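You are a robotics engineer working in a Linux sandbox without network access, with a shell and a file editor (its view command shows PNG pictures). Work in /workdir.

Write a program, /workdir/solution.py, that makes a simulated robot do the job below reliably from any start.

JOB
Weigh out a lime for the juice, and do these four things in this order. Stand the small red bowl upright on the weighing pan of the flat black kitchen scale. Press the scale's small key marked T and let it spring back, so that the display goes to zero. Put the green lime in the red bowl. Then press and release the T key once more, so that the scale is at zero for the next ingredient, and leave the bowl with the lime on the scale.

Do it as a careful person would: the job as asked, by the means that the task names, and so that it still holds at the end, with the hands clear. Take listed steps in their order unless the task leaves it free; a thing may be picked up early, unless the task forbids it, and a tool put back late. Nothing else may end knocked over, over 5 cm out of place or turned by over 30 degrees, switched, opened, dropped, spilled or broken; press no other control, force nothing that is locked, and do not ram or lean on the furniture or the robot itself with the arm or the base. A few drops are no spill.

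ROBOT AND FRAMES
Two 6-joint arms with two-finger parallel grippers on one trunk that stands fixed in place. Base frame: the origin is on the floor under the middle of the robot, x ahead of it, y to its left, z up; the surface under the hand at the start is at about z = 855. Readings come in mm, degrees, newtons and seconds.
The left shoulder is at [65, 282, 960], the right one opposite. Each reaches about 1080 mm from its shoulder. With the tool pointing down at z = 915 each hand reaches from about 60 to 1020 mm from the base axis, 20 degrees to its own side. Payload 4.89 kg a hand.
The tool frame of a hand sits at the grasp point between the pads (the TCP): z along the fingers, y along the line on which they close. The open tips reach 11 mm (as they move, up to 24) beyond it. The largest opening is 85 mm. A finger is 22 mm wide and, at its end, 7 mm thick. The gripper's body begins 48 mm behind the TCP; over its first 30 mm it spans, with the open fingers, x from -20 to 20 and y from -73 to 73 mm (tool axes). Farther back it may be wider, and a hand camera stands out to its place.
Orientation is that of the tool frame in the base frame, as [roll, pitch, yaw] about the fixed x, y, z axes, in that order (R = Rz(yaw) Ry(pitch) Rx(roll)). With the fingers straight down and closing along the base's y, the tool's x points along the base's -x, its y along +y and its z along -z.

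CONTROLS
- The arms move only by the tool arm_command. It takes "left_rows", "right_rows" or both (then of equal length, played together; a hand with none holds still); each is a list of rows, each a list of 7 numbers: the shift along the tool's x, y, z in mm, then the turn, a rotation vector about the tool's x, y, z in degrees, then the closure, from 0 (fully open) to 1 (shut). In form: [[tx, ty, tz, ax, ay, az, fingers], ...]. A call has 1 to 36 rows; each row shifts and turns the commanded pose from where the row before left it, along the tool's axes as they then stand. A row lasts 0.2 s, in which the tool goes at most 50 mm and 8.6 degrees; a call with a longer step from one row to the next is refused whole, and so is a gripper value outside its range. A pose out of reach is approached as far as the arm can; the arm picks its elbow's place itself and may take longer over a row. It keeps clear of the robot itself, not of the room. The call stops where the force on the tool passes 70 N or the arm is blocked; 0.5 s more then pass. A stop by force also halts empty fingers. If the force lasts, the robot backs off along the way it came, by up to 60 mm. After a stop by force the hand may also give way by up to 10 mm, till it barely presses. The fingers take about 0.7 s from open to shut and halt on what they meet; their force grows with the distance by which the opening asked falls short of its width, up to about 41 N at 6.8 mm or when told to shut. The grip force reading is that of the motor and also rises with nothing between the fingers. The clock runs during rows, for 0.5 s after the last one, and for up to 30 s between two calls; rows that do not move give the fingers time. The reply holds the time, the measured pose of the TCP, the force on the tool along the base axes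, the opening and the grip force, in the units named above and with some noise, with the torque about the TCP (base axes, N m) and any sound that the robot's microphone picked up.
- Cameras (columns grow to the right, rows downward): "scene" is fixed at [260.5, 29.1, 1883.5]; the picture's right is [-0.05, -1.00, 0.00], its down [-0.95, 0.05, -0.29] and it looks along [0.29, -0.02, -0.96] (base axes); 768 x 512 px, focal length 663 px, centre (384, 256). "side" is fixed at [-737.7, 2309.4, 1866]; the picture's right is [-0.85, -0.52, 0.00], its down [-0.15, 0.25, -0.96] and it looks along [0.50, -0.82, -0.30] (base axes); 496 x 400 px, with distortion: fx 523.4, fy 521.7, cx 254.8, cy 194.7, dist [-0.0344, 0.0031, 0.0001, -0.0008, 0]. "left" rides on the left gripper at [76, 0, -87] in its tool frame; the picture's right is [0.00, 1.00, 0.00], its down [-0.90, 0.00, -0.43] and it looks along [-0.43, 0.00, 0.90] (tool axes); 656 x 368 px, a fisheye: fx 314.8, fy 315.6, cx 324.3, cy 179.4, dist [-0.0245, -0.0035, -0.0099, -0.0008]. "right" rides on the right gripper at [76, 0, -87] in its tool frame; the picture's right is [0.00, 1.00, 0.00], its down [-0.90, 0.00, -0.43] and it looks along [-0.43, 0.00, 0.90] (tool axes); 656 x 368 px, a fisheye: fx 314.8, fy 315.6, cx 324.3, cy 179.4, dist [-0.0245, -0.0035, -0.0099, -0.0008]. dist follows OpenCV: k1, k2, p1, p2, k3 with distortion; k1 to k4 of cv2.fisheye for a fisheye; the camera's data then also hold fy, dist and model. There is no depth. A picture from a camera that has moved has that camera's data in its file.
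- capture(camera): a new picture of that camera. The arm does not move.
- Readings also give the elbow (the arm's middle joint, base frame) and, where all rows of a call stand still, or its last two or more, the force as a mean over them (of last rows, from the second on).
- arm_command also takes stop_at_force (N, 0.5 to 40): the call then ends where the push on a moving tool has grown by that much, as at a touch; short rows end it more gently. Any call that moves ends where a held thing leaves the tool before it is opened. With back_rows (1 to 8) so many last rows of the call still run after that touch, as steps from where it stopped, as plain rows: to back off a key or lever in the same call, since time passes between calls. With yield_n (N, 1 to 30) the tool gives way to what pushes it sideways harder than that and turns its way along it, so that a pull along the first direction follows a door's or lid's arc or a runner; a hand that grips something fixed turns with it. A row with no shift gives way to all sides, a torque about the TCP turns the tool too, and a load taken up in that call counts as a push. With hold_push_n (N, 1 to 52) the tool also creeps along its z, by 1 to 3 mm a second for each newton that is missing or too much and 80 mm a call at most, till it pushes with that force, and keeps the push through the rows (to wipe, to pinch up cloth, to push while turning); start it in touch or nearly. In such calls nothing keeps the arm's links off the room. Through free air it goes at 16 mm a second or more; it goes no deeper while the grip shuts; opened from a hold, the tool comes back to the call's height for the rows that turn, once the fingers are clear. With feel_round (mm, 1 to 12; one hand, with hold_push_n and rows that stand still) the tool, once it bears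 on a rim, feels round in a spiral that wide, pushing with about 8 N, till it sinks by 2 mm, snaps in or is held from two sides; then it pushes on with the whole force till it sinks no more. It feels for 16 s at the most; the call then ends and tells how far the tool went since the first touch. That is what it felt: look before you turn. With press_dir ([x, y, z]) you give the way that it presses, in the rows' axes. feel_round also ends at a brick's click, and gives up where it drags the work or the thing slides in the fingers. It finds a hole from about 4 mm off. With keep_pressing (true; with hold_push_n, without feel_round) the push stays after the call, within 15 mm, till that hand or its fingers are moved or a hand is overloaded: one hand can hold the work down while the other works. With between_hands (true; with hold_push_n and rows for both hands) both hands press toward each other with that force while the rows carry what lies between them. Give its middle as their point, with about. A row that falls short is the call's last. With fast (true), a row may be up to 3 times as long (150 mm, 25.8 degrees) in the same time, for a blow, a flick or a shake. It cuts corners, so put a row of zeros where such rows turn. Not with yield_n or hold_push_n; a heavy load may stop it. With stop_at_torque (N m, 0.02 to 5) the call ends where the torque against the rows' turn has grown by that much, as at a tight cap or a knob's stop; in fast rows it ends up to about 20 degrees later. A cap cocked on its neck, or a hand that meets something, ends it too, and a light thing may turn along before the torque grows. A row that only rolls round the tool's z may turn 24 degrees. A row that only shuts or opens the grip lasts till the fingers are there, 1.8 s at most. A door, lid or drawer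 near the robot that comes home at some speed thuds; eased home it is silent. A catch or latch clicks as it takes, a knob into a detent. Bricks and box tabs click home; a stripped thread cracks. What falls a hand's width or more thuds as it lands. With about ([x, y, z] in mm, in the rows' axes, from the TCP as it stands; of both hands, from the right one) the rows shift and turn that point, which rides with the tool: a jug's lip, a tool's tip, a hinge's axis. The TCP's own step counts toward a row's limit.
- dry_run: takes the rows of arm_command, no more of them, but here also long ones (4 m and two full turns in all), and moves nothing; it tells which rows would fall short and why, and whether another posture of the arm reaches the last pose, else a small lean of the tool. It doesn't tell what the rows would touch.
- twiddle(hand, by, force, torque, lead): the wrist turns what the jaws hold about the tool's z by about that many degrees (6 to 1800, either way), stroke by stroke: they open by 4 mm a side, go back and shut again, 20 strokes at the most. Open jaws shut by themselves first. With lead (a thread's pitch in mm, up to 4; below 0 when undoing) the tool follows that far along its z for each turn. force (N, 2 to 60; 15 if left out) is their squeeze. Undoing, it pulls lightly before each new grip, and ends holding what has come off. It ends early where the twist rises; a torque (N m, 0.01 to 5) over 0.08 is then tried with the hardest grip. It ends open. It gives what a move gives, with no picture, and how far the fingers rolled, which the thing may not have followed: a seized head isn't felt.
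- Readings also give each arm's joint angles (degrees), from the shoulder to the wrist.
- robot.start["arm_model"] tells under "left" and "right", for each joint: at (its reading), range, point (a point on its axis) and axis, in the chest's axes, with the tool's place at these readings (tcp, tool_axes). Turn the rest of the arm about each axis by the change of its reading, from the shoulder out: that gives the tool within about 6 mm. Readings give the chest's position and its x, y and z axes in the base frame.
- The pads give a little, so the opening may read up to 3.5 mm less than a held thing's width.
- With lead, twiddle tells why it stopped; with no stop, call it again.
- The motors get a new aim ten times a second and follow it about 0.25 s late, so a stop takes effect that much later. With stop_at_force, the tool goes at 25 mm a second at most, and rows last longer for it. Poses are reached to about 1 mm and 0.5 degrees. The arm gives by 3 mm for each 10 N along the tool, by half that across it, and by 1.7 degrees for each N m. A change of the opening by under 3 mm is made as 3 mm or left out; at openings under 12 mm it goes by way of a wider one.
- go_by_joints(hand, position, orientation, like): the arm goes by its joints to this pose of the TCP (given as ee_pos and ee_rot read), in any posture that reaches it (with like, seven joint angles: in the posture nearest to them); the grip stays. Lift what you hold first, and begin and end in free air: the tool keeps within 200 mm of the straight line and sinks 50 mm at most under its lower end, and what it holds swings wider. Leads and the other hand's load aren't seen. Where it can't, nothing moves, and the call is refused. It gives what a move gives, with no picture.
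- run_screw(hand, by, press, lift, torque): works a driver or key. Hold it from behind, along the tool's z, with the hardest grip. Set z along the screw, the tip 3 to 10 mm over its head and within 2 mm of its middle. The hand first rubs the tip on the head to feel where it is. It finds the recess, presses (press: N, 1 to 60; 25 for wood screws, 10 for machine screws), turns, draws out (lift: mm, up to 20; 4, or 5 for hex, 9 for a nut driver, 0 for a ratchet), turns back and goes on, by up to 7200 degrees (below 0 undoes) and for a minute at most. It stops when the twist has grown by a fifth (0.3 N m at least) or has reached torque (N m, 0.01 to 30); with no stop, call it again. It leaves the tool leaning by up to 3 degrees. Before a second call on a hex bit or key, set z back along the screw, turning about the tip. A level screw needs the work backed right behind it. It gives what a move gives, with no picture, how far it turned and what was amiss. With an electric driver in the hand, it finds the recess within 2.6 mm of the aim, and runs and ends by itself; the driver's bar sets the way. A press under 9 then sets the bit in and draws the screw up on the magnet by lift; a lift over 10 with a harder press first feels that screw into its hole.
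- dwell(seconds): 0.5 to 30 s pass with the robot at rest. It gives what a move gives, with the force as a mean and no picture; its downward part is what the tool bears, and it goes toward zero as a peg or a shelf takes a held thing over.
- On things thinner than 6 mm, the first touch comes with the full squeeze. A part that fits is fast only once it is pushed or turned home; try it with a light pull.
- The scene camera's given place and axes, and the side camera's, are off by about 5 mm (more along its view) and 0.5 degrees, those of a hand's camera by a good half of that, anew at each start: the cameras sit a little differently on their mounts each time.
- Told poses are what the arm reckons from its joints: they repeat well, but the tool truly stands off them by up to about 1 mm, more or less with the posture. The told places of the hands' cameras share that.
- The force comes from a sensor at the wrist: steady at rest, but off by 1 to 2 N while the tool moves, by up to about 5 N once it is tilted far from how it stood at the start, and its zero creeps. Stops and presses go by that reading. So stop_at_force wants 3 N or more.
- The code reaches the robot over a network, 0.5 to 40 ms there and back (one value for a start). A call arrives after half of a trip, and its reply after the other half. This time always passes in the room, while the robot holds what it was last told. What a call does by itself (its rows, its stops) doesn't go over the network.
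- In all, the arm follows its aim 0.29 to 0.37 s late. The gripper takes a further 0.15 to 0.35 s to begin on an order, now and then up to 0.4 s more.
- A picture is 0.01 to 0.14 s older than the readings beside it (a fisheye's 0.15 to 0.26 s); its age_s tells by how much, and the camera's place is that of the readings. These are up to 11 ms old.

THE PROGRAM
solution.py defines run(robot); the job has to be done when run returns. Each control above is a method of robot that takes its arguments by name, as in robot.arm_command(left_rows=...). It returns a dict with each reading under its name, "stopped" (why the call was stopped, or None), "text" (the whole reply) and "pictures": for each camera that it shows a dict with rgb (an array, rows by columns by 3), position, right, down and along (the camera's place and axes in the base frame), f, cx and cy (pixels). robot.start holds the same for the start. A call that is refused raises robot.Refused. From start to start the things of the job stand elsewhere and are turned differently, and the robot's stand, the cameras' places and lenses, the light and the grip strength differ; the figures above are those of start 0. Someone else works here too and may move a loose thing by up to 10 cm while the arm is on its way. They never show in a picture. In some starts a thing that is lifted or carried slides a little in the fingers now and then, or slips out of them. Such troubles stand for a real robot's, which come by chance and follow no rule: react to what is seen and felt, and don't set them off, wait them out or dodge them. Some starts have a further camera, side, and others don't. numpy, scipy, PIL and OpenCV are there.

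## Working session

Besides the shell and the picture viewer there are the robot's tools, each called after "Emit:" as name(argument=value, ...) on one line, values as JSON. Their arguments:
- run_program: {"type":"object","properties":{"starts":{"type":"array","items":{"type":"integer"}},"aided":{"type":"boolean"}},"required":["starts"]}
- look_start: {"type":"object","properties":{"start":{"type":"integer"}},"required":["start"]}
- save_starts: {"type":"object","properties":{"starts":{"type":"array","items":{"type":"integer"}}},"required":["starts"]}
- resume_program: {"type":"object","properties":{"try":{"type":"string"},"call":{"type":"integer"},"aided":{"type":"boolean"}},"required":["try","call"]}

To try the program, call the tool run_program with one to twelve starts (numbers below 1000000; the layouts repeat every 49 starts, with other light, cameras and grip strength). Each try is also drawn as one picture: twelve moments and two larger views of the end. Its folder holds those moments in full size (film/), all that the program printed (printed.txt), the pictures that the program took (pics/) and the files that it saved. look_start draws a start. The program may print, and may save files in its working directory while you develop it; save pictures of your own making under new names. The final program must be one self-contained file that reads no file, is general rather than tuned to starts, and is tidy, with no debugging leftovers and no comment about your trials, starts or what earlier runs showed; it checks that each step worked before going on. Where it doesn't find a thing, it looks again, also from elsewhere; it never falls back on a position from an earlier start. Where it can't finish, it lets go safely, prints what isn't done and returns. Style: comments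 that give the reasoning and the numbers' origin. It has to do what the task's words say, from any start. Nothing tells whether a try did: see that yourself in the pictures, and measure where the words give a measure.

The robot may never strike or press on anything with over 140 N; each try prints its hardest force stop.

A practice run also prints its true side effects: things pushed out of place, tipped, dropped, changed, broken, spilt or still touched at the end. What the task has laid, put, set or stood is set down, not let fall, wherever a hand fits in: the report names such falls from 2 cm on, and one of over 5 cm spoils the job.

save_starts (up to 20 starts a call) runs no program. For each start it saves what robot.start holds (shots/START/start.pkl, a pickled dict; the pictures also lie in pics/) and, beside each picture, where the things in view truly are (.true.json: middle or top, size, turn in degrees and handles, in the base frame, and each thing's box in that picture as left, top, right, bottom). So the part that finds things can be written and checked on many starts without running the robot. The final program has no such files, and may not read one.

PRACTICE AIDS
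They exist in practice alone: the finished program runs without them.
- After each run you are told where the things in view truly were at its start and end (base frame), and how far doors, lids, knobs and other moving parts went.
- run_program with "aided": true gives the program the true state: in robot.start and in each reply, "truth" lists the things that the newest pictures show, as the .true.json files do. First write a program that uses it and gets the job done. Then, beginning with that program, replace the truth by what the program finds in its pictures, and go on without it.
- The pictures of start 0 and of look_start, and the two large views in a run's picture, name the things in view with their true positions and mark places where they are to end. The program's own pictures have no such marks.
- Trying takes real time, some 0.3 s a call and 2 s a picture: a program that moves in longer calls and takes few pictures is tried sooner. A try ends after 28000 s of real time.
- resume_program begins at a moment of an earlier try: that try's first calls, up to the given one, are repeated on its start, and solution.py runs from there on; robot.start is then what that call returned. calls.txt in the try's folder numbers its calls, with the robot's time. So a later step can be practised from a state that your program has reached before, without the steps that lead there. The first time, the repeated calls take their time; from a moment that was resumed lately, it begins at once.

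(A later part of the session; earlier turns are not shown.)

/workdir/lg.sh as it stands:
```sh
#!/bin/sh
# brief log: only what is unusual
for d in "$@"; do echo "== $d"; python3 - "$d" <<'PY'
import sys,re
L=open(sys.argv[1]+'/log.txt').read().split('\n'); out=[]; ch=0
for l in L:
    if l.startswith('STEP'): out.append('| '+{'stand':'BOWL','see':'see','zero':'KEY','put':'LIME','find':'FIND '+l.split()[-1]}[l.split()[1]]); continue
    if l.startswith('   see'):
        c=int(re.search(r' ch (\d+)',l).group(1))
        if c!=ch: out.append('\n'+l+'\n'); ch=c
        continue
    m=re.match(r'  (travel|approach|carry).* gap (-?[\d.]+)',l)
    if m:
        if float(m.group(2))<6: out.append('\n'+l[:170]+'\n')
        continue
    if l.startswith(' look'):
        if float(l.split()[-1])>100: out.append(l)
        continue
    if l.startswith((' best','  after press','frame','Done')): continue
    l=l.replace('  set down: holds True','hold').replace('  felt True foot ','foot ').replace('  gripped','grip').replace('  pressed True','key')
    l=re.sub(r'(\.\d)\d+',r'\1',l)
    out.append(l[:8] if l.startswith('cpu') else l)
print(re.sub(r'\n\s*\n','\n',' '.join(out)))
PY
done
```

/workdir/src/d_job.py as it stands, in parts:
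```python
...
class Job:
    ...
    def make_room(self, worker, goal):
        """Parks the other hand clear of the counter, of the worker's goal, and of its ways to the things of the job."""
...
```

Emit:
run_program(starts=[134,119,125,121,145,109,186,171])

```text
start 134: the program ran to its end; ended at 168 s after 95 calls; force stops 0; side effects: none; picture: runs/018_start134/film.png
truly, at the start (base frame, mm): dip bowl middle [930.0, 451.0, 871.0], turned 91.0 degrees; kitchen scale pan top [698.0, -230.0, 873.0], turned -90.0 degrees; kitchen scale tare button middle [594.0, -285.0, 874.0], slid to -0.0 (shut 0.0, open 2.0); lime middle [703.0, -43.0, 876.0], turned 12.0 degrees; carrot piece middle [596.0, -50.0, 870.0], turned -90.0 degrees; anise tea box middle [744.0, -22.0, 1381.0], turned -92.0 degrees; carrot piece middle [596.0, -10.0, 870.0], turned -90.0 degrees; turmeric jar middle [751.0, -267.0, 1388.0], turned -52.0 degrees; carrot piece middle [596.0, 30.0, 870.0], turned -90.0 degrees; kitchen scale middle [680.0, -230.0, 864.0], turned -90.0 degrees; cumin jar middle [823.0, -140.0, 1388.0], turned -96.0 degrees; oregano jar middle [743.0, -334.0, 1388.0], turned -130.0 degrees; anise tea box middle [837.0, -23.0, 1381.0], turned -92.0 degrees; wooden spoon middle [758.0, 507.0, 1016.0], turned -90.0 degrees; juicer dial middle [752.0, 571.0, 925.0], turned to 0.0 degrees (shut 0.0, open 60.0); herb tea box middle [752.0, 121.0, 1381.0], turned -83.0 degrees
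truly, at the end (base frame, mm): dip bowl middle [696.0, -229.0, 889.0], turned 20.0 degrees; kitchen scale pan top [698.0, -230.0, 873.0], turned -90.0 degrees; kitchen scale tare button middle [594.0, -285.0, 874.0], slid to -0.0 (shut 0.0, open 2.0); lime middle [683.0, -218.0, 897.0], turned 5.0 degrees; kitchen scale middle [680.0, -230.0, 864.0], turned -90.0 degrees; carrot piece middle [596.0, -50.0, 870.0], turned -90.0 degrees; blender dial middle [667.0, 198.0, 930.0], turned to 0.0 degrees (shut 0.0, open 90.0); blender jar middle [773.0, 193.0, 1126.0], turned -70.0 degrees; carrot piece middle [596.0, -10.0, 870.0], turned -90.0 degrees; blender lid middle [765.0, 215.0, 1244.0], turned -70.0 degrees; carrot piece middle [596.0, 30.0, 870.0], turned -90.0 degrees; blender base middle [765.0, 215.0, 947.0], turned -80.0 degrees; wooden turner middle [770.0, 490.0, 1012.0], turned -90.0 degrees; mug middle [750.0, 301.0, 1389.0], turned -125.0 degrees; wooden spoon middle [781.0, 472.0, 1000.0], turned -85.0 degrees; wooden spoon middle [758.0, 507.0, 1016.0], turned -89.0 degrees
truly, parts that move: kitchen scale tare button slides from 0 (shut) to 2 (open) mm: -0 at the start, -0 to 1.6 on the way, -0 at the end; juicer dial turns from 0 (shut) to 60 (open) degrees: 0 at the start, 0 to 0 on the way, 0 at the end; blender dial turns from 0 (shut) to 90 (open) degrees: 0 at the start, 0 to 0 on the way, 0 at the end; jam cabinet door turns from 0 (shut) to 92 (open) degrees: 0 at the start, 0 to 0 on the way, 0 at the end; linen drawer slides from 0 (shut) to 300 (open) mm: 0 at the start, 0 to 0 on the way, 0 at the end
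Done: the bowl with the lime is on the scale, and the display reads 0 g.

start 119: the program ran to its end; ended at 190 s after 94 calls; force stops 0; side effects: none; picture: runs/018_start119/film.png
truly, at the start (base frame, mm): dip bowl middle [982.0, 442.0, 871.0], turned 33.0 degrees; kitchen scale pan top [748.0, -230.0, 873.0], turned -90.0 degrees; kitchen scale tare button middle [644.0, -285.0, 874.0], slid to -0.0 (shut 0.0, open 2.0); lime middle [771.0, 65.0, 876.0], turned -45.0 degrees; carrot piece middle [646.0, -50.0, 870.0], turned -90.0 degrees; carrot piece middle [646.0, -10.0, 870.0], turned -90.0 degrees; carrot piece middle [646.0, 30.0, 870.0], turned -90.0 degrees; kitchen scale middle [730.0, -230.0, 864.0], turned -90.0 degrees; cumin jar middle [800.0, -140.0, 1388.0], turned -142.0 degrees; chilli jar middle [796.0, -208.0, 1388.0], turned -97.0 degrees; anise tea box middle [794.0, -22.0, 1381.0], turned -92.0 degrees; oregano jar middle [793.0, -334.0, 1388.0], turned -130.0 degrees; jam jar middle [794.0, -463.0, 1227.0], turned -123.0 degrees; chilli jar middle [866.0, -205.0, 1388.0], turned -120.0 degrees; cumin jar middle [873.0, -140.0, 1388.0], turned -96.0 degrees; blender dial middle [717.0, 198.0, 930.0], turned to 0.0 degrees (shut 0.0, open 90.0)
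truly, at the end (base frame, mm): dip bowl middle [748.0, -232.0, 889.0], turned -38.0 degrees; kitchen scale pan top [748.0, -230.0, 873.0], turned -90.0 degrees; kitchen scale tare button middle [644.0, -285.0, 874.0], slid to -0.0 (shut 0.0, open 2.0); lime middle [747.0, -233.0, 899.0], turned -105.0 degrees; kitchen scale middle [730.0, -230.0, 864.0], turned -90.0 degrees; carrot piece middle [646.0, -50.0, 870.0], turned -90.0 degrees; carrot piece middle [646.0, -10.0, 870.0], turned -90.0 degrees; carrot piece middle [646.0, 30.0, 870.0], turned -90.0 degrees; evaporated milk tin middle [794.0, -464.0, 905.0], turned -80.0 degrees; jam jar middle [794.0, -463.0, 1227.0], turned -123.0 degrees; chilli jar middle [796.0, -208.0, 1388.0], turned -97.0 degrees; cumin jar middle [800.0, -140.0, 1388.0], turned -142.0 degrees; oregano jar middle [793.0, -334.0, 1388.0], turned -130.0 degrees; evaporated milk tin middle [795.0, -566.0, 905.0], turned -154.0 degrees; jam cabinet door middle [732.0, -522.0, 1308.0], turned to 0.0 degrees (shut 0.0, open 92.0); caramel jar middle [794.0, -568.0, 1220.0], turned -108.0 degrees
truly, parts that move: kitchen scale tare button slides from 0 (shut) to 2 (open) mm: -0 at the start, -0 to 1.6 on the way, -0 at the end; blender dial turns from 0 (shut) to 90 (open) degrees: 0 at the start, 0 to 0 on the way, 0 at the end; jam cabinet door turns from 0 (shut) to 92 (open) degrees: 0 at the start, 0 to 0 on the way, 0 at the end; juicer dial turns from 0 (shut) to 60 (open) degrees: 0 at the start, 0 to 0 on the way, 0 at the end; linen drawer slides from 0 (shut) to 300 (open) mm: 0 at the start, 0 to 0 on the way, 0 at the end
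Done: the bowl with the lime is on the scale, and the display reads 0 g.

start 125: the program ran to its end; ended at 175 s after 95 calls; force stops 0; side effects: none; picture: runs/018_start125/film.png
truly, at the start (base frame, mm): dip bowl middle [928.0, 437.0, 871.0], turned 59.0 degrees; kitchen scale pan top [698.0, -230.0, 873.0], turned -90.0 degrees; kitchen scale tare button middle [594.0, -285.0, 874.0], slid to -0.0 (shut 0.0, open 2.0); lime middle [703.0, 46.0, 876.0], turned 14.0 degrees; blender lid middle [765.0, 215.0, 1244.0], turned -70.0 degrees; blender jar middle [773.0, 193.0, 1126.0], turned -70.0 degrees; blender dial middle [667.0, 198.0, 930.0], turned to 0.0 degrees (shut 0.0, open 90.0); mug middle [750.0, 301.0, 1389.0], turned -125.0 degrees; wooden turner middle [770.0, 490.0, 1012.0], turned -90.0 degrees; mug middle [743.0, 410.0, 1391.0], turned -115.0 degrees; blender base middle [765.0, 215.0, 947.0], turned -80.0 degrees; wooden spoon middle [781.0, 472.0, 1000.0], turned -85.0 degrees; herb tea box middle [752.0, 121.0, 1381.0], turned -83.0 degrees; wooden spoon middle [758.0, 507.0, 1016.0], turned -90.0 degrees; tea cup middle [760.0, 314.0, 1469.0], turned -90.0 degrees; carrot piece middle [596.0, -50.0, 870.0], turned -90.0 degrees
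truly, at the end (base frame, mm): dip bowl middle [697.0, -230.0, 889.0], turned -17.0 degrees; kitchen scale pan top [698.0, -230.0, 873.0], turned -90.0 degrees; kitchen scale tare button middle [594.0, -285.0, 874.0], slid to -0.0 (shut 0.0, open 2.0); lime middle [685.0, -217.0, 897.0], turned -88.0 degrees; kitchen scale middle [680.0, -230.0, 864.0], turned -90.0 degrees; carrot piece middle [596.0, -50.0, 870.0], turned -90.0 degrees; blender jar middle [773.0, 193.0, 1126.0], turned -70.0 degrees; carrot piece middle [596.0, -10.0, 870.0], turned -90.0 degrees; blender dial middle [667.0, 198.0, 930.0], turned to 0.0 degrees (shut 0.0, open 90.0); blender lid middle [765.0, 215.0, 1244.0], turned -70.0 degrees; wooden turner middle [770.0, 490.0, 1012.0], turned -90.0 degrees; wooden spoon middle [758.0, 507.0, 1016.0], turned -89.0 degrees; wooden spoon middle [781.0, 472.0, 1000.0], turned -85.0 degrees; carrot piece middle [596.0, 30.0, 870.0], turned -90.0 degrees; evaporated milk tin middle [744.0, -464.0, 905.0], turned -80.0 degrees; jam jar middle [744.0, -463.0, 1227.0], turned -123.0 degrees
truly, parts that move: kitchen scale tare button slides from 0 (shut) to 2 (open) mm: -0 at the start, -0 to 1.6 on the way, -0 at the end; blender dial turns from 0 (shut) to 90 (open) degrees: 0 at the start, 0 to 0 on the way, 0 at the end; jam cabinet door turns from 0 (shut) to 92 (open) degrees: 0 at the start, 0 to 0 on the way, 0 at the end; juicer dial turns from 0 (shut) to 60 (open) degrees: 0 at the start, 0 to 0 on the way, 0 at the end; linen drawer slides from 0 (shut) to 300 (open) mm: 0 at the start, 0 to 0 on the way, 0 at the end
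Done: the bowl with the lime is on the scale, and the display reads 0 g.

start 121: the program ran to its end; ended at 181 s after 95 calls; force stops 0; side effects: none; picture: runs/018_start121/film.png
truly, at the start (base frame, mm): dip bowl middle [926.0, 340.0, 871.0], turned 71.0 degrees; kitchen scale pan top [698.0, -330.0, 873.0], turned -90.0 degrees; kitchen scale tare button middle [594.0, -385.0, 874.0], slid to -0.0 (shut 0.0, open 2.0); lime middle [701.0, -176.0, 876.0], turned 75.0 degrees; carrot piece middle [596.0, -150.0, 870.0], turned -90.0 degrees; anise tea box middle [744.0, -122.0, 1381.0], turned -92.0 degrees; carrot piece middle [596.0, -110.0, 870.0], turned -90.0 degrees; carrot piece middle [596.0, -70.0, 870.0], turned -90.0 degrees; kitchen scale middle [680.0, -330.0, 864.0], turned -90.0 degrees; plate cabinet door middle [682.0, 824.0, 1308.0], turned to 0.0 degrees (shut 0.0, open 92.0); wooden spoon middle [758.0, 407.0, 1016.0], turned -90.0 degrees; sweets packet middle [796.0, 574.0, 1234.0], turned -80.0 degrees; spice cabinet door middle [682.0, -346.0, 1550.0], turned to 0.0 degrees (shut 0.0, open 92.0); juicer dial middle [752.0, 471.0, 925.0], turned to 0.0 degrees (shut 0.0, open 60.0); wooden turner middle [771.0, 390.0, 1012.0], turned -90.0 degrees; blender jar middle [773.0, 93.0, 1126.0], turned -70.0 degrees
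truly, at the end (base frame, mm): dip bowl middle [698.0, -330.0, 889.0], turned 8.0 degrees; kitchen scale pan top [698.0, -330.0, 873.0], turned -90.0 degrees; kitchen scale tare button middle [594.0, -385.0, 874.0], slid to -0.0 (shut 0.0, open 2.0); lime middle [697.0, -314.0, 897.0], turned 30.0 degrees; kitchen scale middle [680.0, -330.0, 864.0], turned -90.0 degrees; carrot piece middle [596.0, -150.0, 870.0], turned -90.0 degrees; carrot piece middle [596.0, -110.0, 870.0], turned -90.0 degrees; carrot piece middle [596.0, -70.0, 870.0], turned -90.0 degrees; blender dial middle [668.0, 98.0, 930.0], turned to 0.0 degrees (shut 0.0, open 90.0); skimmer middle [960.0, -150.0, 1136.0], turned -90.0 degrees; jam cabinet door middle [682.0, -623.0, 1308.0], turned to 0.0 degrees (shut 0.0, open 92.0); evaporated milk tin middle [745.0, -666.0, 905.0], turned -154.0 degrees; anise tea box middle [744.0, -122.0, 1381.0], turned -92.0 degrees; blender jar middle [773.0, 93.0, 1126.0], turned -70.0 degrees; blender lid middle [765.0, 115.0, 1244.0], turned -70.0 degrees; linen drawer middle [727.0, -314.0, 650.0], slid to 0.0 (shut 0.0, open 300.0)
truly, parts that move: kitchen scale tare button slides from 0 (shut) to 2 (open) mm: -0 at the start, -0 to 1.6 on the way, -0 at the end; plate cabinet door turns from 0 (shut) to 92 (open) degrees: 0 at the start, 0 to 0 on the way, 0 at the end; spice cabinet door turns from 0 (shut) to 92 (open) degrees: 0 at the start, 0 to 0 on the way, 0 at the end; juicer dial turns from 0 (shut) to 60 (open) degrees: 0 at the start, 0 to 0 on the way, 0 at the end; blender dial turns from 0 (shut) to 90 (open) degrees: 0 at the start, 0 to 0 on the way, 0 at the end; jam cabinet door turns from 0 (shut) to 92 (open) degrees: 0 at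 the start, 0 to 0 on the way, 0 at the end; linen drawer slides from 0 (shut) to 300 (open) mm: 0 at the start, 0 to 0 on the way, 0 at the end; tin cabinet door turns from 0 (shut) to 92 (open) degrees: 0 at the start, 0 to 0 on the way, 0 at the end
Done: the bowl with the lime is on the scale, and the display reads 0 g.

start 145: the program ran to its end; ended at 174 s after 96 calls; force stops 0; side effects: none; picture: runs/018_start145/film.png
truly, at the start (base frame, mm): dip bowl middle [988.0, 375.0, 871.0], turned 168.0 degrees; kitchen scale pan top [748.0, -280.0, 873.0], turned -90.0 degrees; kitchen scale tare button middle [644.0, -335.0, 874.0], slid to -0.0 (shut 0.0, open 2.0); lime middle [720.0, -75.0, 876.0], turned 152.0 degrees; carrot piece middle [646.0, -100.0, 870.0], turned -90.0 degrees; carrot piece middle [646.0, -60.0, 870.0], turned -90.0 degrees; kitchen scale middle [730.0, -280.0, 864.0], turned -90.0 degrees; cumin jar middle [800.0, -190.0, 1388.0], turned -142.0 degrees; carrot piece middle [646.0, -20.0, 870.0], turned -90.0 degrees; chilli jar middle [796.0, -258.0, 1388.0], turned -97.0 degrees; anise tea box middle [794.0, -72.0, 1381.0], turned -92.0 degrees; turmeric jar middle [801.0, -317.0, 1388.0], turned -52.0 degrees; oregano jar middle [792.0, -384.0, 1388.0], turned -130.0 degrees; chilli jar middle [866.0, -255.0, 1388.0], turned -120.0 degrees; cumin jar middle [873.0, -190.0, 1388.0], turned -96.0 degrees; anise tea box middle [887.0, -74.0, 1381.0], turned -92.0 degrees
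truly, at the end (base frame, mm): dip bowl middle [750.0, -281.0, 889.0], turned 116.0 degrees; kitchen scale pan top [748.0, -280.0, 873.0], turned -90.0 degrees; kitchen scale tare button middle [644.0, -335.0, 874.0], slid to -0.0 (shut 0.0, open 2.0); lime middle [743.0, -265.0, 897.0], turned 71.0 degrees; kitchen scale middle [730.0, -280.0, 864.0], turned -90.0 degrees; carrot piece middle [646.0, -100.0, 870.0], turned -90.0 degrees; carrot piece middle [646.0, -60.0, 870.0], turned -90.0 degrees; blender dial middle [718.0, 148.0, 930.0], turned to 0.0 degrees (shut 0.0, open 90.0); carrot piece middle [646.0, -20.0, 870.0], turned -90.0 degrees; chilli jar middle [796.0, -258.0, 1388.0], turned -97.0 degrees; blender jar middle [823.0, 143.0, 1126.0], turned -70.0 degrees; turmeric jar middle [801.0, -317.0, 1388.0], turned -52.0 degrees; cumin jar middle [800.0, -190.0, 1388.0], turned -142.0 degrees; blender lid middle [815.0, 165.0, 1244.0], turned -70.0 degrees; oregano jar middle [792.0, -384.0, 1388.0], turned -130.0 degrees; chilli jar middle [866.0, -255.0, 1388.0], turned -120.0 degrees
truly, parts that move: kitchen scale tare button slides from 0 (shut) to 2 (open) mm: -0 at the start, -0 to 1.6 on the way, -0 at the end; blender dial turns from 0 (shut) to 90 (open) degrees: 0 at the start, 0 to 0 on the way, 0 at the end; jam cabinet door turns from 0 (shut) to 92 (open) degrees: 0 at the start, 0 to 0 on the way, 0 at the end; juicer dial turns from 0 (shut) to 60 (open) degrees: 0 at the start, 0 to 0 on the way, 0 at the end; linen drawer slides from 0 (shut) to 300 (open) mm: 0 at the start, 0 to 0 on the way, 0 at the end
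Done: the bowl with the lime is on the scale, and the display reads 0 g.

start 109: the program ran to its end; ended at 184 s after 94 calls; force stops 0; side effects: none; picture: runs/018_start109/film.png
truly, at the start (base frame, mm): dip bowl middle [983.0, 380.0, 871.0], turned 157.0 degrees; kitchen scale pan top [748.0, -280.0, 873.0], turned -90.0 degrees; kitchen scale tare button middle [644.0, -335.0, 874.0], slid to -0.0 (shut 0.0, open 2.0); lime middle [780.0, -60.0, 876.0], turned 8.0 degrees; carrot piece middle [646.0, -100.0, 870.0], turned -90.0 degrees; carrot piece middle [646.0, -60.0, 870.0], turned -90.0 degrees; cumin jar middle [800.0, -190.0, 1388.0], turned -142.0 degrees; anise tea box middle [794.0, -72.0, 1381.0], turned -92.0 degrees; chilli jar middle [796.0, -258.0, 1388.0], turned -97.0 degrees; carrot piece middle [646.0, -20.0, 870.0], turned -90.0 degrees; kitchen scale middle [730.0, -280.0, 864.0], turned -90.0 degrees; herb tea box middle [802.0, 71.0, 1381.0], turned -83.0 degrees; anise tea box middle [887.0, -73.0, 1381.0], turned -92.0 degrees; jam jar middle [794.0, -513.0, 1227.0], turned -123.0 degrees; blender jar middle [823.0, 143.0, 1126.0], turned -70.0 degrees; blender dial middle [717.0, 148.0, 930.0], turned to 0.0 degrees (shut 0.0, open 90.0)
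truly, at the end (base frame, mm): dip bowl middle [749.0, -277.0, 889.0], turned 86.0 degrees; kitchen scale pan top [748.0, -280.0, 873.0], turned -90.0 degrees; kitchen scale tare button middle [644.0, -335.0, 874.0], slid to -0.0 (shut 0.0, open 2.0); lime middle [748.0, -258.0, 898.0], turned -22.0 degrees; kitchen scale middle [730.0, -280.0, 864.0], turned -90.0 degrees; carrot piece middle [646.0, -100.0, 870.0], turned -90.0 degrees; carrot piece middle [646.0, -60.0, 870.0], turned -90.0 degrees; carrot piece middle [646.0, -20.0, 870.0], turned -90.0 degrees; evaporated milk tin middle [794.0, -514.0, 905.0], turned -80.0 degrees; blender dial middle [717.0, 148.0, 930.0], turned to 0.0 degrees (shut 0.0, open 90.0); jam jar middle [794.0, -513.0, 1227.0], turned -123.0 degrees; blender jar middle [823.0, 143.0, 1126.0], turned -70.0 degrees; blender lid middle [815.0, 165.0, 1244.0], turned -70.0 degrees; chilli jar middle [796.0, -258.0, 1388.0], turned -97.0 degrees; evaporated milk tin middle [909.0, -515.0, 905.0], turned -89.0 degrees; cumin jar middle [800.0, -190.0, 1388.0], turned -142.0 degrees
truly, parts that move: kitchen scale tare button slides from 0 (shut) to 2 (open) mm: -0 at the start, -0 to 1.6 on the way, -0 at the end; blender dial turns from 0 (shut) to 90 (open) degrees: 0 at the start, 0 to 0 on the way, 0 at the end; plate cabinet door turns from 0 (shut) to 92 (open) degrees: 0 at the start, 0 to 0 on the way, 0 at the end; jam cabinet door turns from 0 (shut) to 92 (open) degrees: 0 at the start, 0 to 0 on the way, 0 at the end; spice cabinet door turns from 0 (shut) to 92 (open) degrees: 0 at the start, 0 to 0 on the way, 0 at the end; juicer dial turns from 0 (shut) to 60 (open) degrees: 0 at the start, 0 to 0 on the way, 0 at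 the end; linen drawer slides from 0 (shut) to 300 (open) mm: 0 at the start, 0 to 0 on the way, 0 at the end
Done: the bowl with the lime is on the scale, and the display reads 0 g.

start 186: the program ran to its end; ended at 252 s after 124 calls; force stops 0; side effects: none; picture: runs/018_start186/film.png
truly, at the start (base frame, mm): dip bowl middle [880.0, -357.0, 871.0], turned -135.0 degrees; kitchen scale pan top [296.0, -691.0, 873.0], turned -135.0 degrees; kitchen scale tare button middle [183.0, -657.0, 874.0], slid to -0.0 (shut 0.0, open 2.0); lime middle [516.0, -510.0, 876.0], turned -42.0 degrees; carrot piece middle [351.0, -492.0, 870.0], turned -135.0 degrees; carrot piece middle [379.0, -464.0, 870.0], turned -135.0 degrees; carrot piece middle [407.0, -436.0, 870.0], turned -135.0 degrees; blender dial middle [577.0, -367.0, 930.0], turned to 0.0 degrees (shut 0.0, open 90.0); kitchen scale middle [283.0, -679.0, 864.0], turned -135.0 degrees; anise tea box middle [476.0, -577.0, 1381.0], turned -137.0 degrees; blender jar middle [648.0, -445.0, 1126.0], turned -115.0 degrees; cumin jar middle [396.0, -664.0, 1388.0], turned 173.0 degrees; blender lid middle [658.0, -424.0, 1244.0], turned -115.0 degrees; chilli jar middle [345.0, -710.0, 1388.0], turned -142.0 degrees; blender base middle [658.0, -424.0, 947.0], turned -125.0 degrees; skimmer middle [609.0, -750.0, 1136.0], turned -135.0 degrees
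truly, at the end (base frame, mm): dip bowl middle [297.0, -693.0, 889.0], turned 168.0 degrees; kitchen scale pan top [296.0, -691.0, 873.0], turned -135.0 degrees; kitchen scale tare button middle [183.0, -657.0, 874.0], slid to -0.0 (shut 0.0, open 2.0); lime middle [296.0, -692.0, 899.0], turned -87.0 degrees; kitchen scale middle [283.0, -679.0, 864.0], turned -135.0 degrees; carrot piece middle [351.0, -492.0, 870.0], turned -135.0 degrees; carrot piece middle [379.0, -464.0, 870.0], turned -135.0 degrees; carrot piece middle [407.0, -436.0, 870.0], turned -135.0 degrees; chilli jar middle [345.0, -710.0, 1388.0], turned -142.0 degrees; cumin jar middle [396.0, -664.0, 1388.0], turned 173.0 degrees; skimmer middle [609.0, -750.0, 1136.0], turned -135.0 degrees; jam cabinet door middle [78.0, -887.0, 1308.0], turned to 0.0 degrees (shut 0.0, open 92.0); evaporated milk tin middle [92.0, -963.0, 905.0], turned 161.0 degrees; anise tea box middle [476.0, -577.0, 1381.0], turned -137.0 degrees; linen drawer middle [328.0, -700.0, 650.0], slid to 0.0 (shut 0.0, open 300.0); balloon whisk middle [665.0, -693.0, 1150.0], turned -135.0 degrees
truly, parts that move: kitchen scale tare button slides from 0 (shut) to 2 (open) mm: -0 at the start, -0 to 1.6 on the way, -0 at the end; blender dial turns from 0 (shut) to 90 (open) degrees: 0 at the start, 0 to 0 on the way, 0 at the end; tea cabinet door turns from 0 (shut) to 92 (open) degrees: 0 at the start, 0 to 0 on the way, 0 at the end; spice cabinet door turns from 0 (shut) to 92 (open) degrees: 0 at the start, 0 to 0 on the way, 0 at the end; juicer dial turns from 0 (shut) to 60 (open) degrees: 0 at the start, 0 to 0 on the way, 0 at the end; linen drawer slides from 0 (shut) to 300 (open) mm: 0 at the start, 0 to 0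 on the way, 0 at the end; jam cabinet door turns from 0 (shut) to 92 (open) degrees: 0 at the start, 0 to 0 on the way, 0 at the end
Done: the bowl with the lime is on the scale, and the display reads 0 g.

start 171: the program ran to its end; ended at 217 s after 97 calls; force stops 0; side effects: none; picture: runs/018_start171/film.png
truly, at the start (base frame, mm): dip bowl middle [355.0, 922.0, 871.0], turned -65.0 degrees; kitchen scale pan top [692.0, 296.0, 873.0], turned -45.0 degrees; kitchen scale tare button middle [657.0, 183.0, 874.0], slid to -0.0 (shut 0.0, open 2.0); lime middle [532.0, 417.0, 876.0], turned 139.0 degrees; blender dial middle [367.0, 576.0, 930.0], turned to 0.0 degrees (shut 0.0, open 90.0); blender jar middle [445.0, 648.0, 1126.0], turned -25.0 degrees; carrot piece middle [436.0, 407.0, 870.0], turned -45.0 degrees; blender base middle [424.0, 658.0, 947.0], turned -35.0 degrees; blender lid middle [424.0, 658.0, 1244.0], turned -25.0 degrees; carrot piece middle [464.0, 379.0, 870.0], turned -45.0 degrees; carrot piece middle [492.0, 351.0, 870.0], turned -45.0 degrees; herb tea box middle [481.0, 582.0, 1381.0], turned -38.0 degrees; wooden spoon middle [254.0, 850.0, 1000.0], turned -40.0 degrees; mug middle [353.0, 708.0, 1389.0], turned -80.0 degrees; wooden turner middle [234.0, 856.0, 1012.0], turned -45.0 degrees; anise tea box middle [577.0, 475.0, 1381.0], turned -47.0 degrees
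truly, at the end (base frame, mm): dip bowl middle [695.0, 297.0, 889.0], turned -157.0 degrees; kitchen scale pan top [692.0, 296.0, 873.0], turned -45.0 degrees; kitchen scale tare button middle [657.0, 183.0, 874.0], slid to -0.0 (shut 0.0, open 2.0); lime middle [708.0, 308.0, 897.0], turned 122.0 degrees; kitchen scale middle [679.0, 283.0, 864.0], turned -45.0 degrees; carrot piece middle [492.0, 351.0, 870.0], turned -45.0 degrees; carrot piece middle [464.0, 379.0, 870.0], turned -45.0 degrees; carrot piece middle [436.0, 407.0, 870.0], turned -45.0 degrees; chilli jar middle [710.0, 345.0, 1388.0], turned -52.0 degrees; turmeric jar middle [755.0, 307.0, 1388.0], turned -7.0 degrees; oregano jar middle [797.0, 253.0, 1388.0], turned -85.0 degrees; evaporated milk tin middle [963.0, 91.0, 905.0], turned -109.0 degrees; jam cabinet door middle [887.0, 77.0, 1308.0], turned to 0.0 degrees (shut 0.0, open 92.0); caramel jar middle [963.0, 89.0, 1220.0], turned -63.0 degrees; skimmer middle [750.0, 608.0, 1136.0], turned -45.0 degrees; turmeric jar middle [809.0, 357.0, 1388.0], turned 13.0 degrees
truly, parts that move: kitchen scale tare button slides from 0 (shut) to 2 (open) mm: -0 at the start, -0 to 1.5 on the way, -0 at the end; blender dial turns from 0 (shut) to 90 (open) degrees: 0 at the start, 0 to 0 on the way, 0 at the end; tea cabinet door turns from 0 (shut) to 92 (open) degrees: 0 at the start, 0 to 0 on the way, 0 at the end; jam cabinet door turns from 0 (shut) to 92 (open) degrees: 0 at the start, 0 to 0 on the way, 0 at the end; juicer dial turns from 0 (shut) to 60 (open) degrees: 0 at the start, 0 to 0 on the way, 0 at the end; linen drawer slides from 0 (shut) to 300 (open) mm: 0 at the start, 0 to 0 on the way, 0 at the end
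Done: the bowl with the lime is on the scale, and the display reads 0 g.
```

```bash
cd /workdir; ./lg.sh runs/018_*
```

```text
== runs/018_start109
| BOWL  pinch left [194.  43.  -5.   1.   9.] gap 15.1 grip bowl 5.9 hold 5.9 foot 18.9 | see | KEY key -1.4 | see | LIME grip lime 36.1 hold 36.1 foot 18.5 
   see 19 r bl68,444 BO1,2 br192,563 ho74,718 ju101,903 LI-1,23 SC-19,-1 Z False ch 1 c 2
 | see | KEY key -2.4 | see cpu 30 { 
== runs/018_start119
| BOWL  pinch left [212.  35.   9.   1.   6.] gap 15.4 grip bowl 6.1 hold 6.1 foot 19.9 | see | KEY key -1.7 | see | LIME grip lime 36.5 hold 36.5 foot 23.7 | see | KEY key -2.2 | see cpu 36 { 
== runs/018_start121
| BOWL  pinch left [217.  38.  16.   1.   7.] gap 15.0 grip bowl 6.4 hold 5.9 foot 19.9 | see | KEY key -2.1 | see | LIME grip lime 34.3 hold 34.3 foot 23.6 
   see 19 r bl68,444 BO1,-3 br193,563 ho75,718 ju103,902 LI-1,15 SC-18,-2 Z False ch 1 c 3
 | see | KEY key -1.8 | see cpu 31 { 
== runs/018_start125
| BOWL  pinch left [209.  39.   8.   1.   8.] gap 15.1 grip bowl 5.6 hold 4.8 foot 18.6 | see | KEY key -1.5 | see | LIME grip lime 36.0 hold 36.0 foot 23.7 
   see 19 r bl67,444 BO-1,-2 br192,564 ho72,719 ju98,901 LI-13,12 SC-18,-1 Z None ch 1 c 1
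 | see | KEY key -3.0 | see cpu 23 { 
== runs/018_start134
| BOWL  pinch left [250.  62.  45.   1.   8.] gap 11.3 grip bowl 5.6 hold 5.6 foot 17.5 | see | KEY key -2.1 | see | LIME grip lime 34.6 hold 35.3 foot 23.5 
   see 19 r bl64,446 BO-4,1 br192,565 ho72,720 ju99,904 LI-18,13 SC-22,0 Z None ch 1 c 3
 | see | KEY key -2.7 | see cpu 25 { 
== runs/018_start145
| BOWL  pinch left [196.  42.   0.   1.   9.] gap 15.3 grip bowl 5.6 hold 2.8 foot 22.7 | see | KEY key -1.8 | see | LIME grip lime 35.6 hold 35.6 foot 23.7 
   see 19 r bl69,443 BO1,-4 br194,562 ho76,718 ju104,902 LI-6,13 SC-20,-2 Z False ch 1 c 2
 | see | KEY key -2.2 | see cpu 23 { 
== runs/018_start171

  travel left gap 3.0 len 1981 Box#1 -48 at 0/497 ball hand[ -6.  68. -40.] K[-101.  440.  268.]
  travel left gap -1.9 len 3188 Box#1 -2 at 589/799 ball arm32 K[-180.  535.  764.]
  travel right gap -28.2 len 659 Balls#4 -28 at 165/166 ball arm23 K[-508.  430.  441.]
 | BOWL  pinch left [295.  62.  35.   1.   5.] gap 15.0 grip bowl 6.7 
  carry bowl left end 28.0 gap -82.4 worst 78 Post#12 -82 at 68/424 ball hand[  6.  56. -65.] K[ 70. 447. 159.]
 hold 6.3 foot 18.6 | see | KEY key -2.5 | see | LIME grip lime 36.3 hold 36.3 foot 23.6 
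   see 19 l bl69,446 BO7,0 br196,567 ho75,721 ju28,814 LI25,-2 SC-13,1 Z None ch 1 c 2
 | see | KEY key -2.8 | see cpu 43 { 
== runs/018_start186

  travel right gap 3.0 len 1643 Box#1 -47 at 0/412 ball hand[ -6. -68. -40.] K[-102.  129.  294.]
  travel left gap -16.0 len 291 Balls#4 -16 at 73/74 ball arm32 K[-407.  151.  460.]
 | BOWL  pinch left [179.  42.  39.   1.   5.] gap 6.1  pinch right [296.  62.  -0.  -1.   8.] gap -189.5  pinch right [ 86.  62. -36.  -1.  10.] gap -57.6  pinch left [140.  31.  -3.   1.   5.] gap 2.7  pinch right [153.  62.  39.   1.  11.] gap -56.2  pinch left [149.  36.  26.  -1.  10.] gap -24.0  pinch right [301.  61.   4.   1.   7.] gap -196.8  pinch left [110.  41. -20.  -1.   6.] gap -27.8 
  approach 45 gap 5.7 Post#17 6 at 183/184 ball hand[-49. -13. -84.] K[ 54. 675.  68.]
  approach 0 gap 5.9 Post#17 6 at 29/30 ball hand[-49. -13. -84.] K[ 53. 675.  68.]
 grip bowl 2.8 
  carry bowl left end 24.3 gap 5.4 worst 6 Post#17 5 at 0/85 ball hand[-49. -13. -84.] K[ 53. 676.  75.]
  carry bowl left end 24.2 gap 5.2 worst 6 Post#17 5 at 0/85 ball hand[-49. -13. -84.] K[ 53. 676.  75.]
 hold 2.8 foot 1.5 | BOWL  pinch left [138.  62.   0.  -1.  10.] gap 20.7  pinch right [154.  61.  39.  -1.   8.] gap 15.2 grip bowl 4.7 hold 4.7 foot 16.6 | see | KEY key -2.6 | see | LIME grip lime 36.0 hold 36.0 foot 23.5 | see | KEY key -2.6 | see cpu 33 { 
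```

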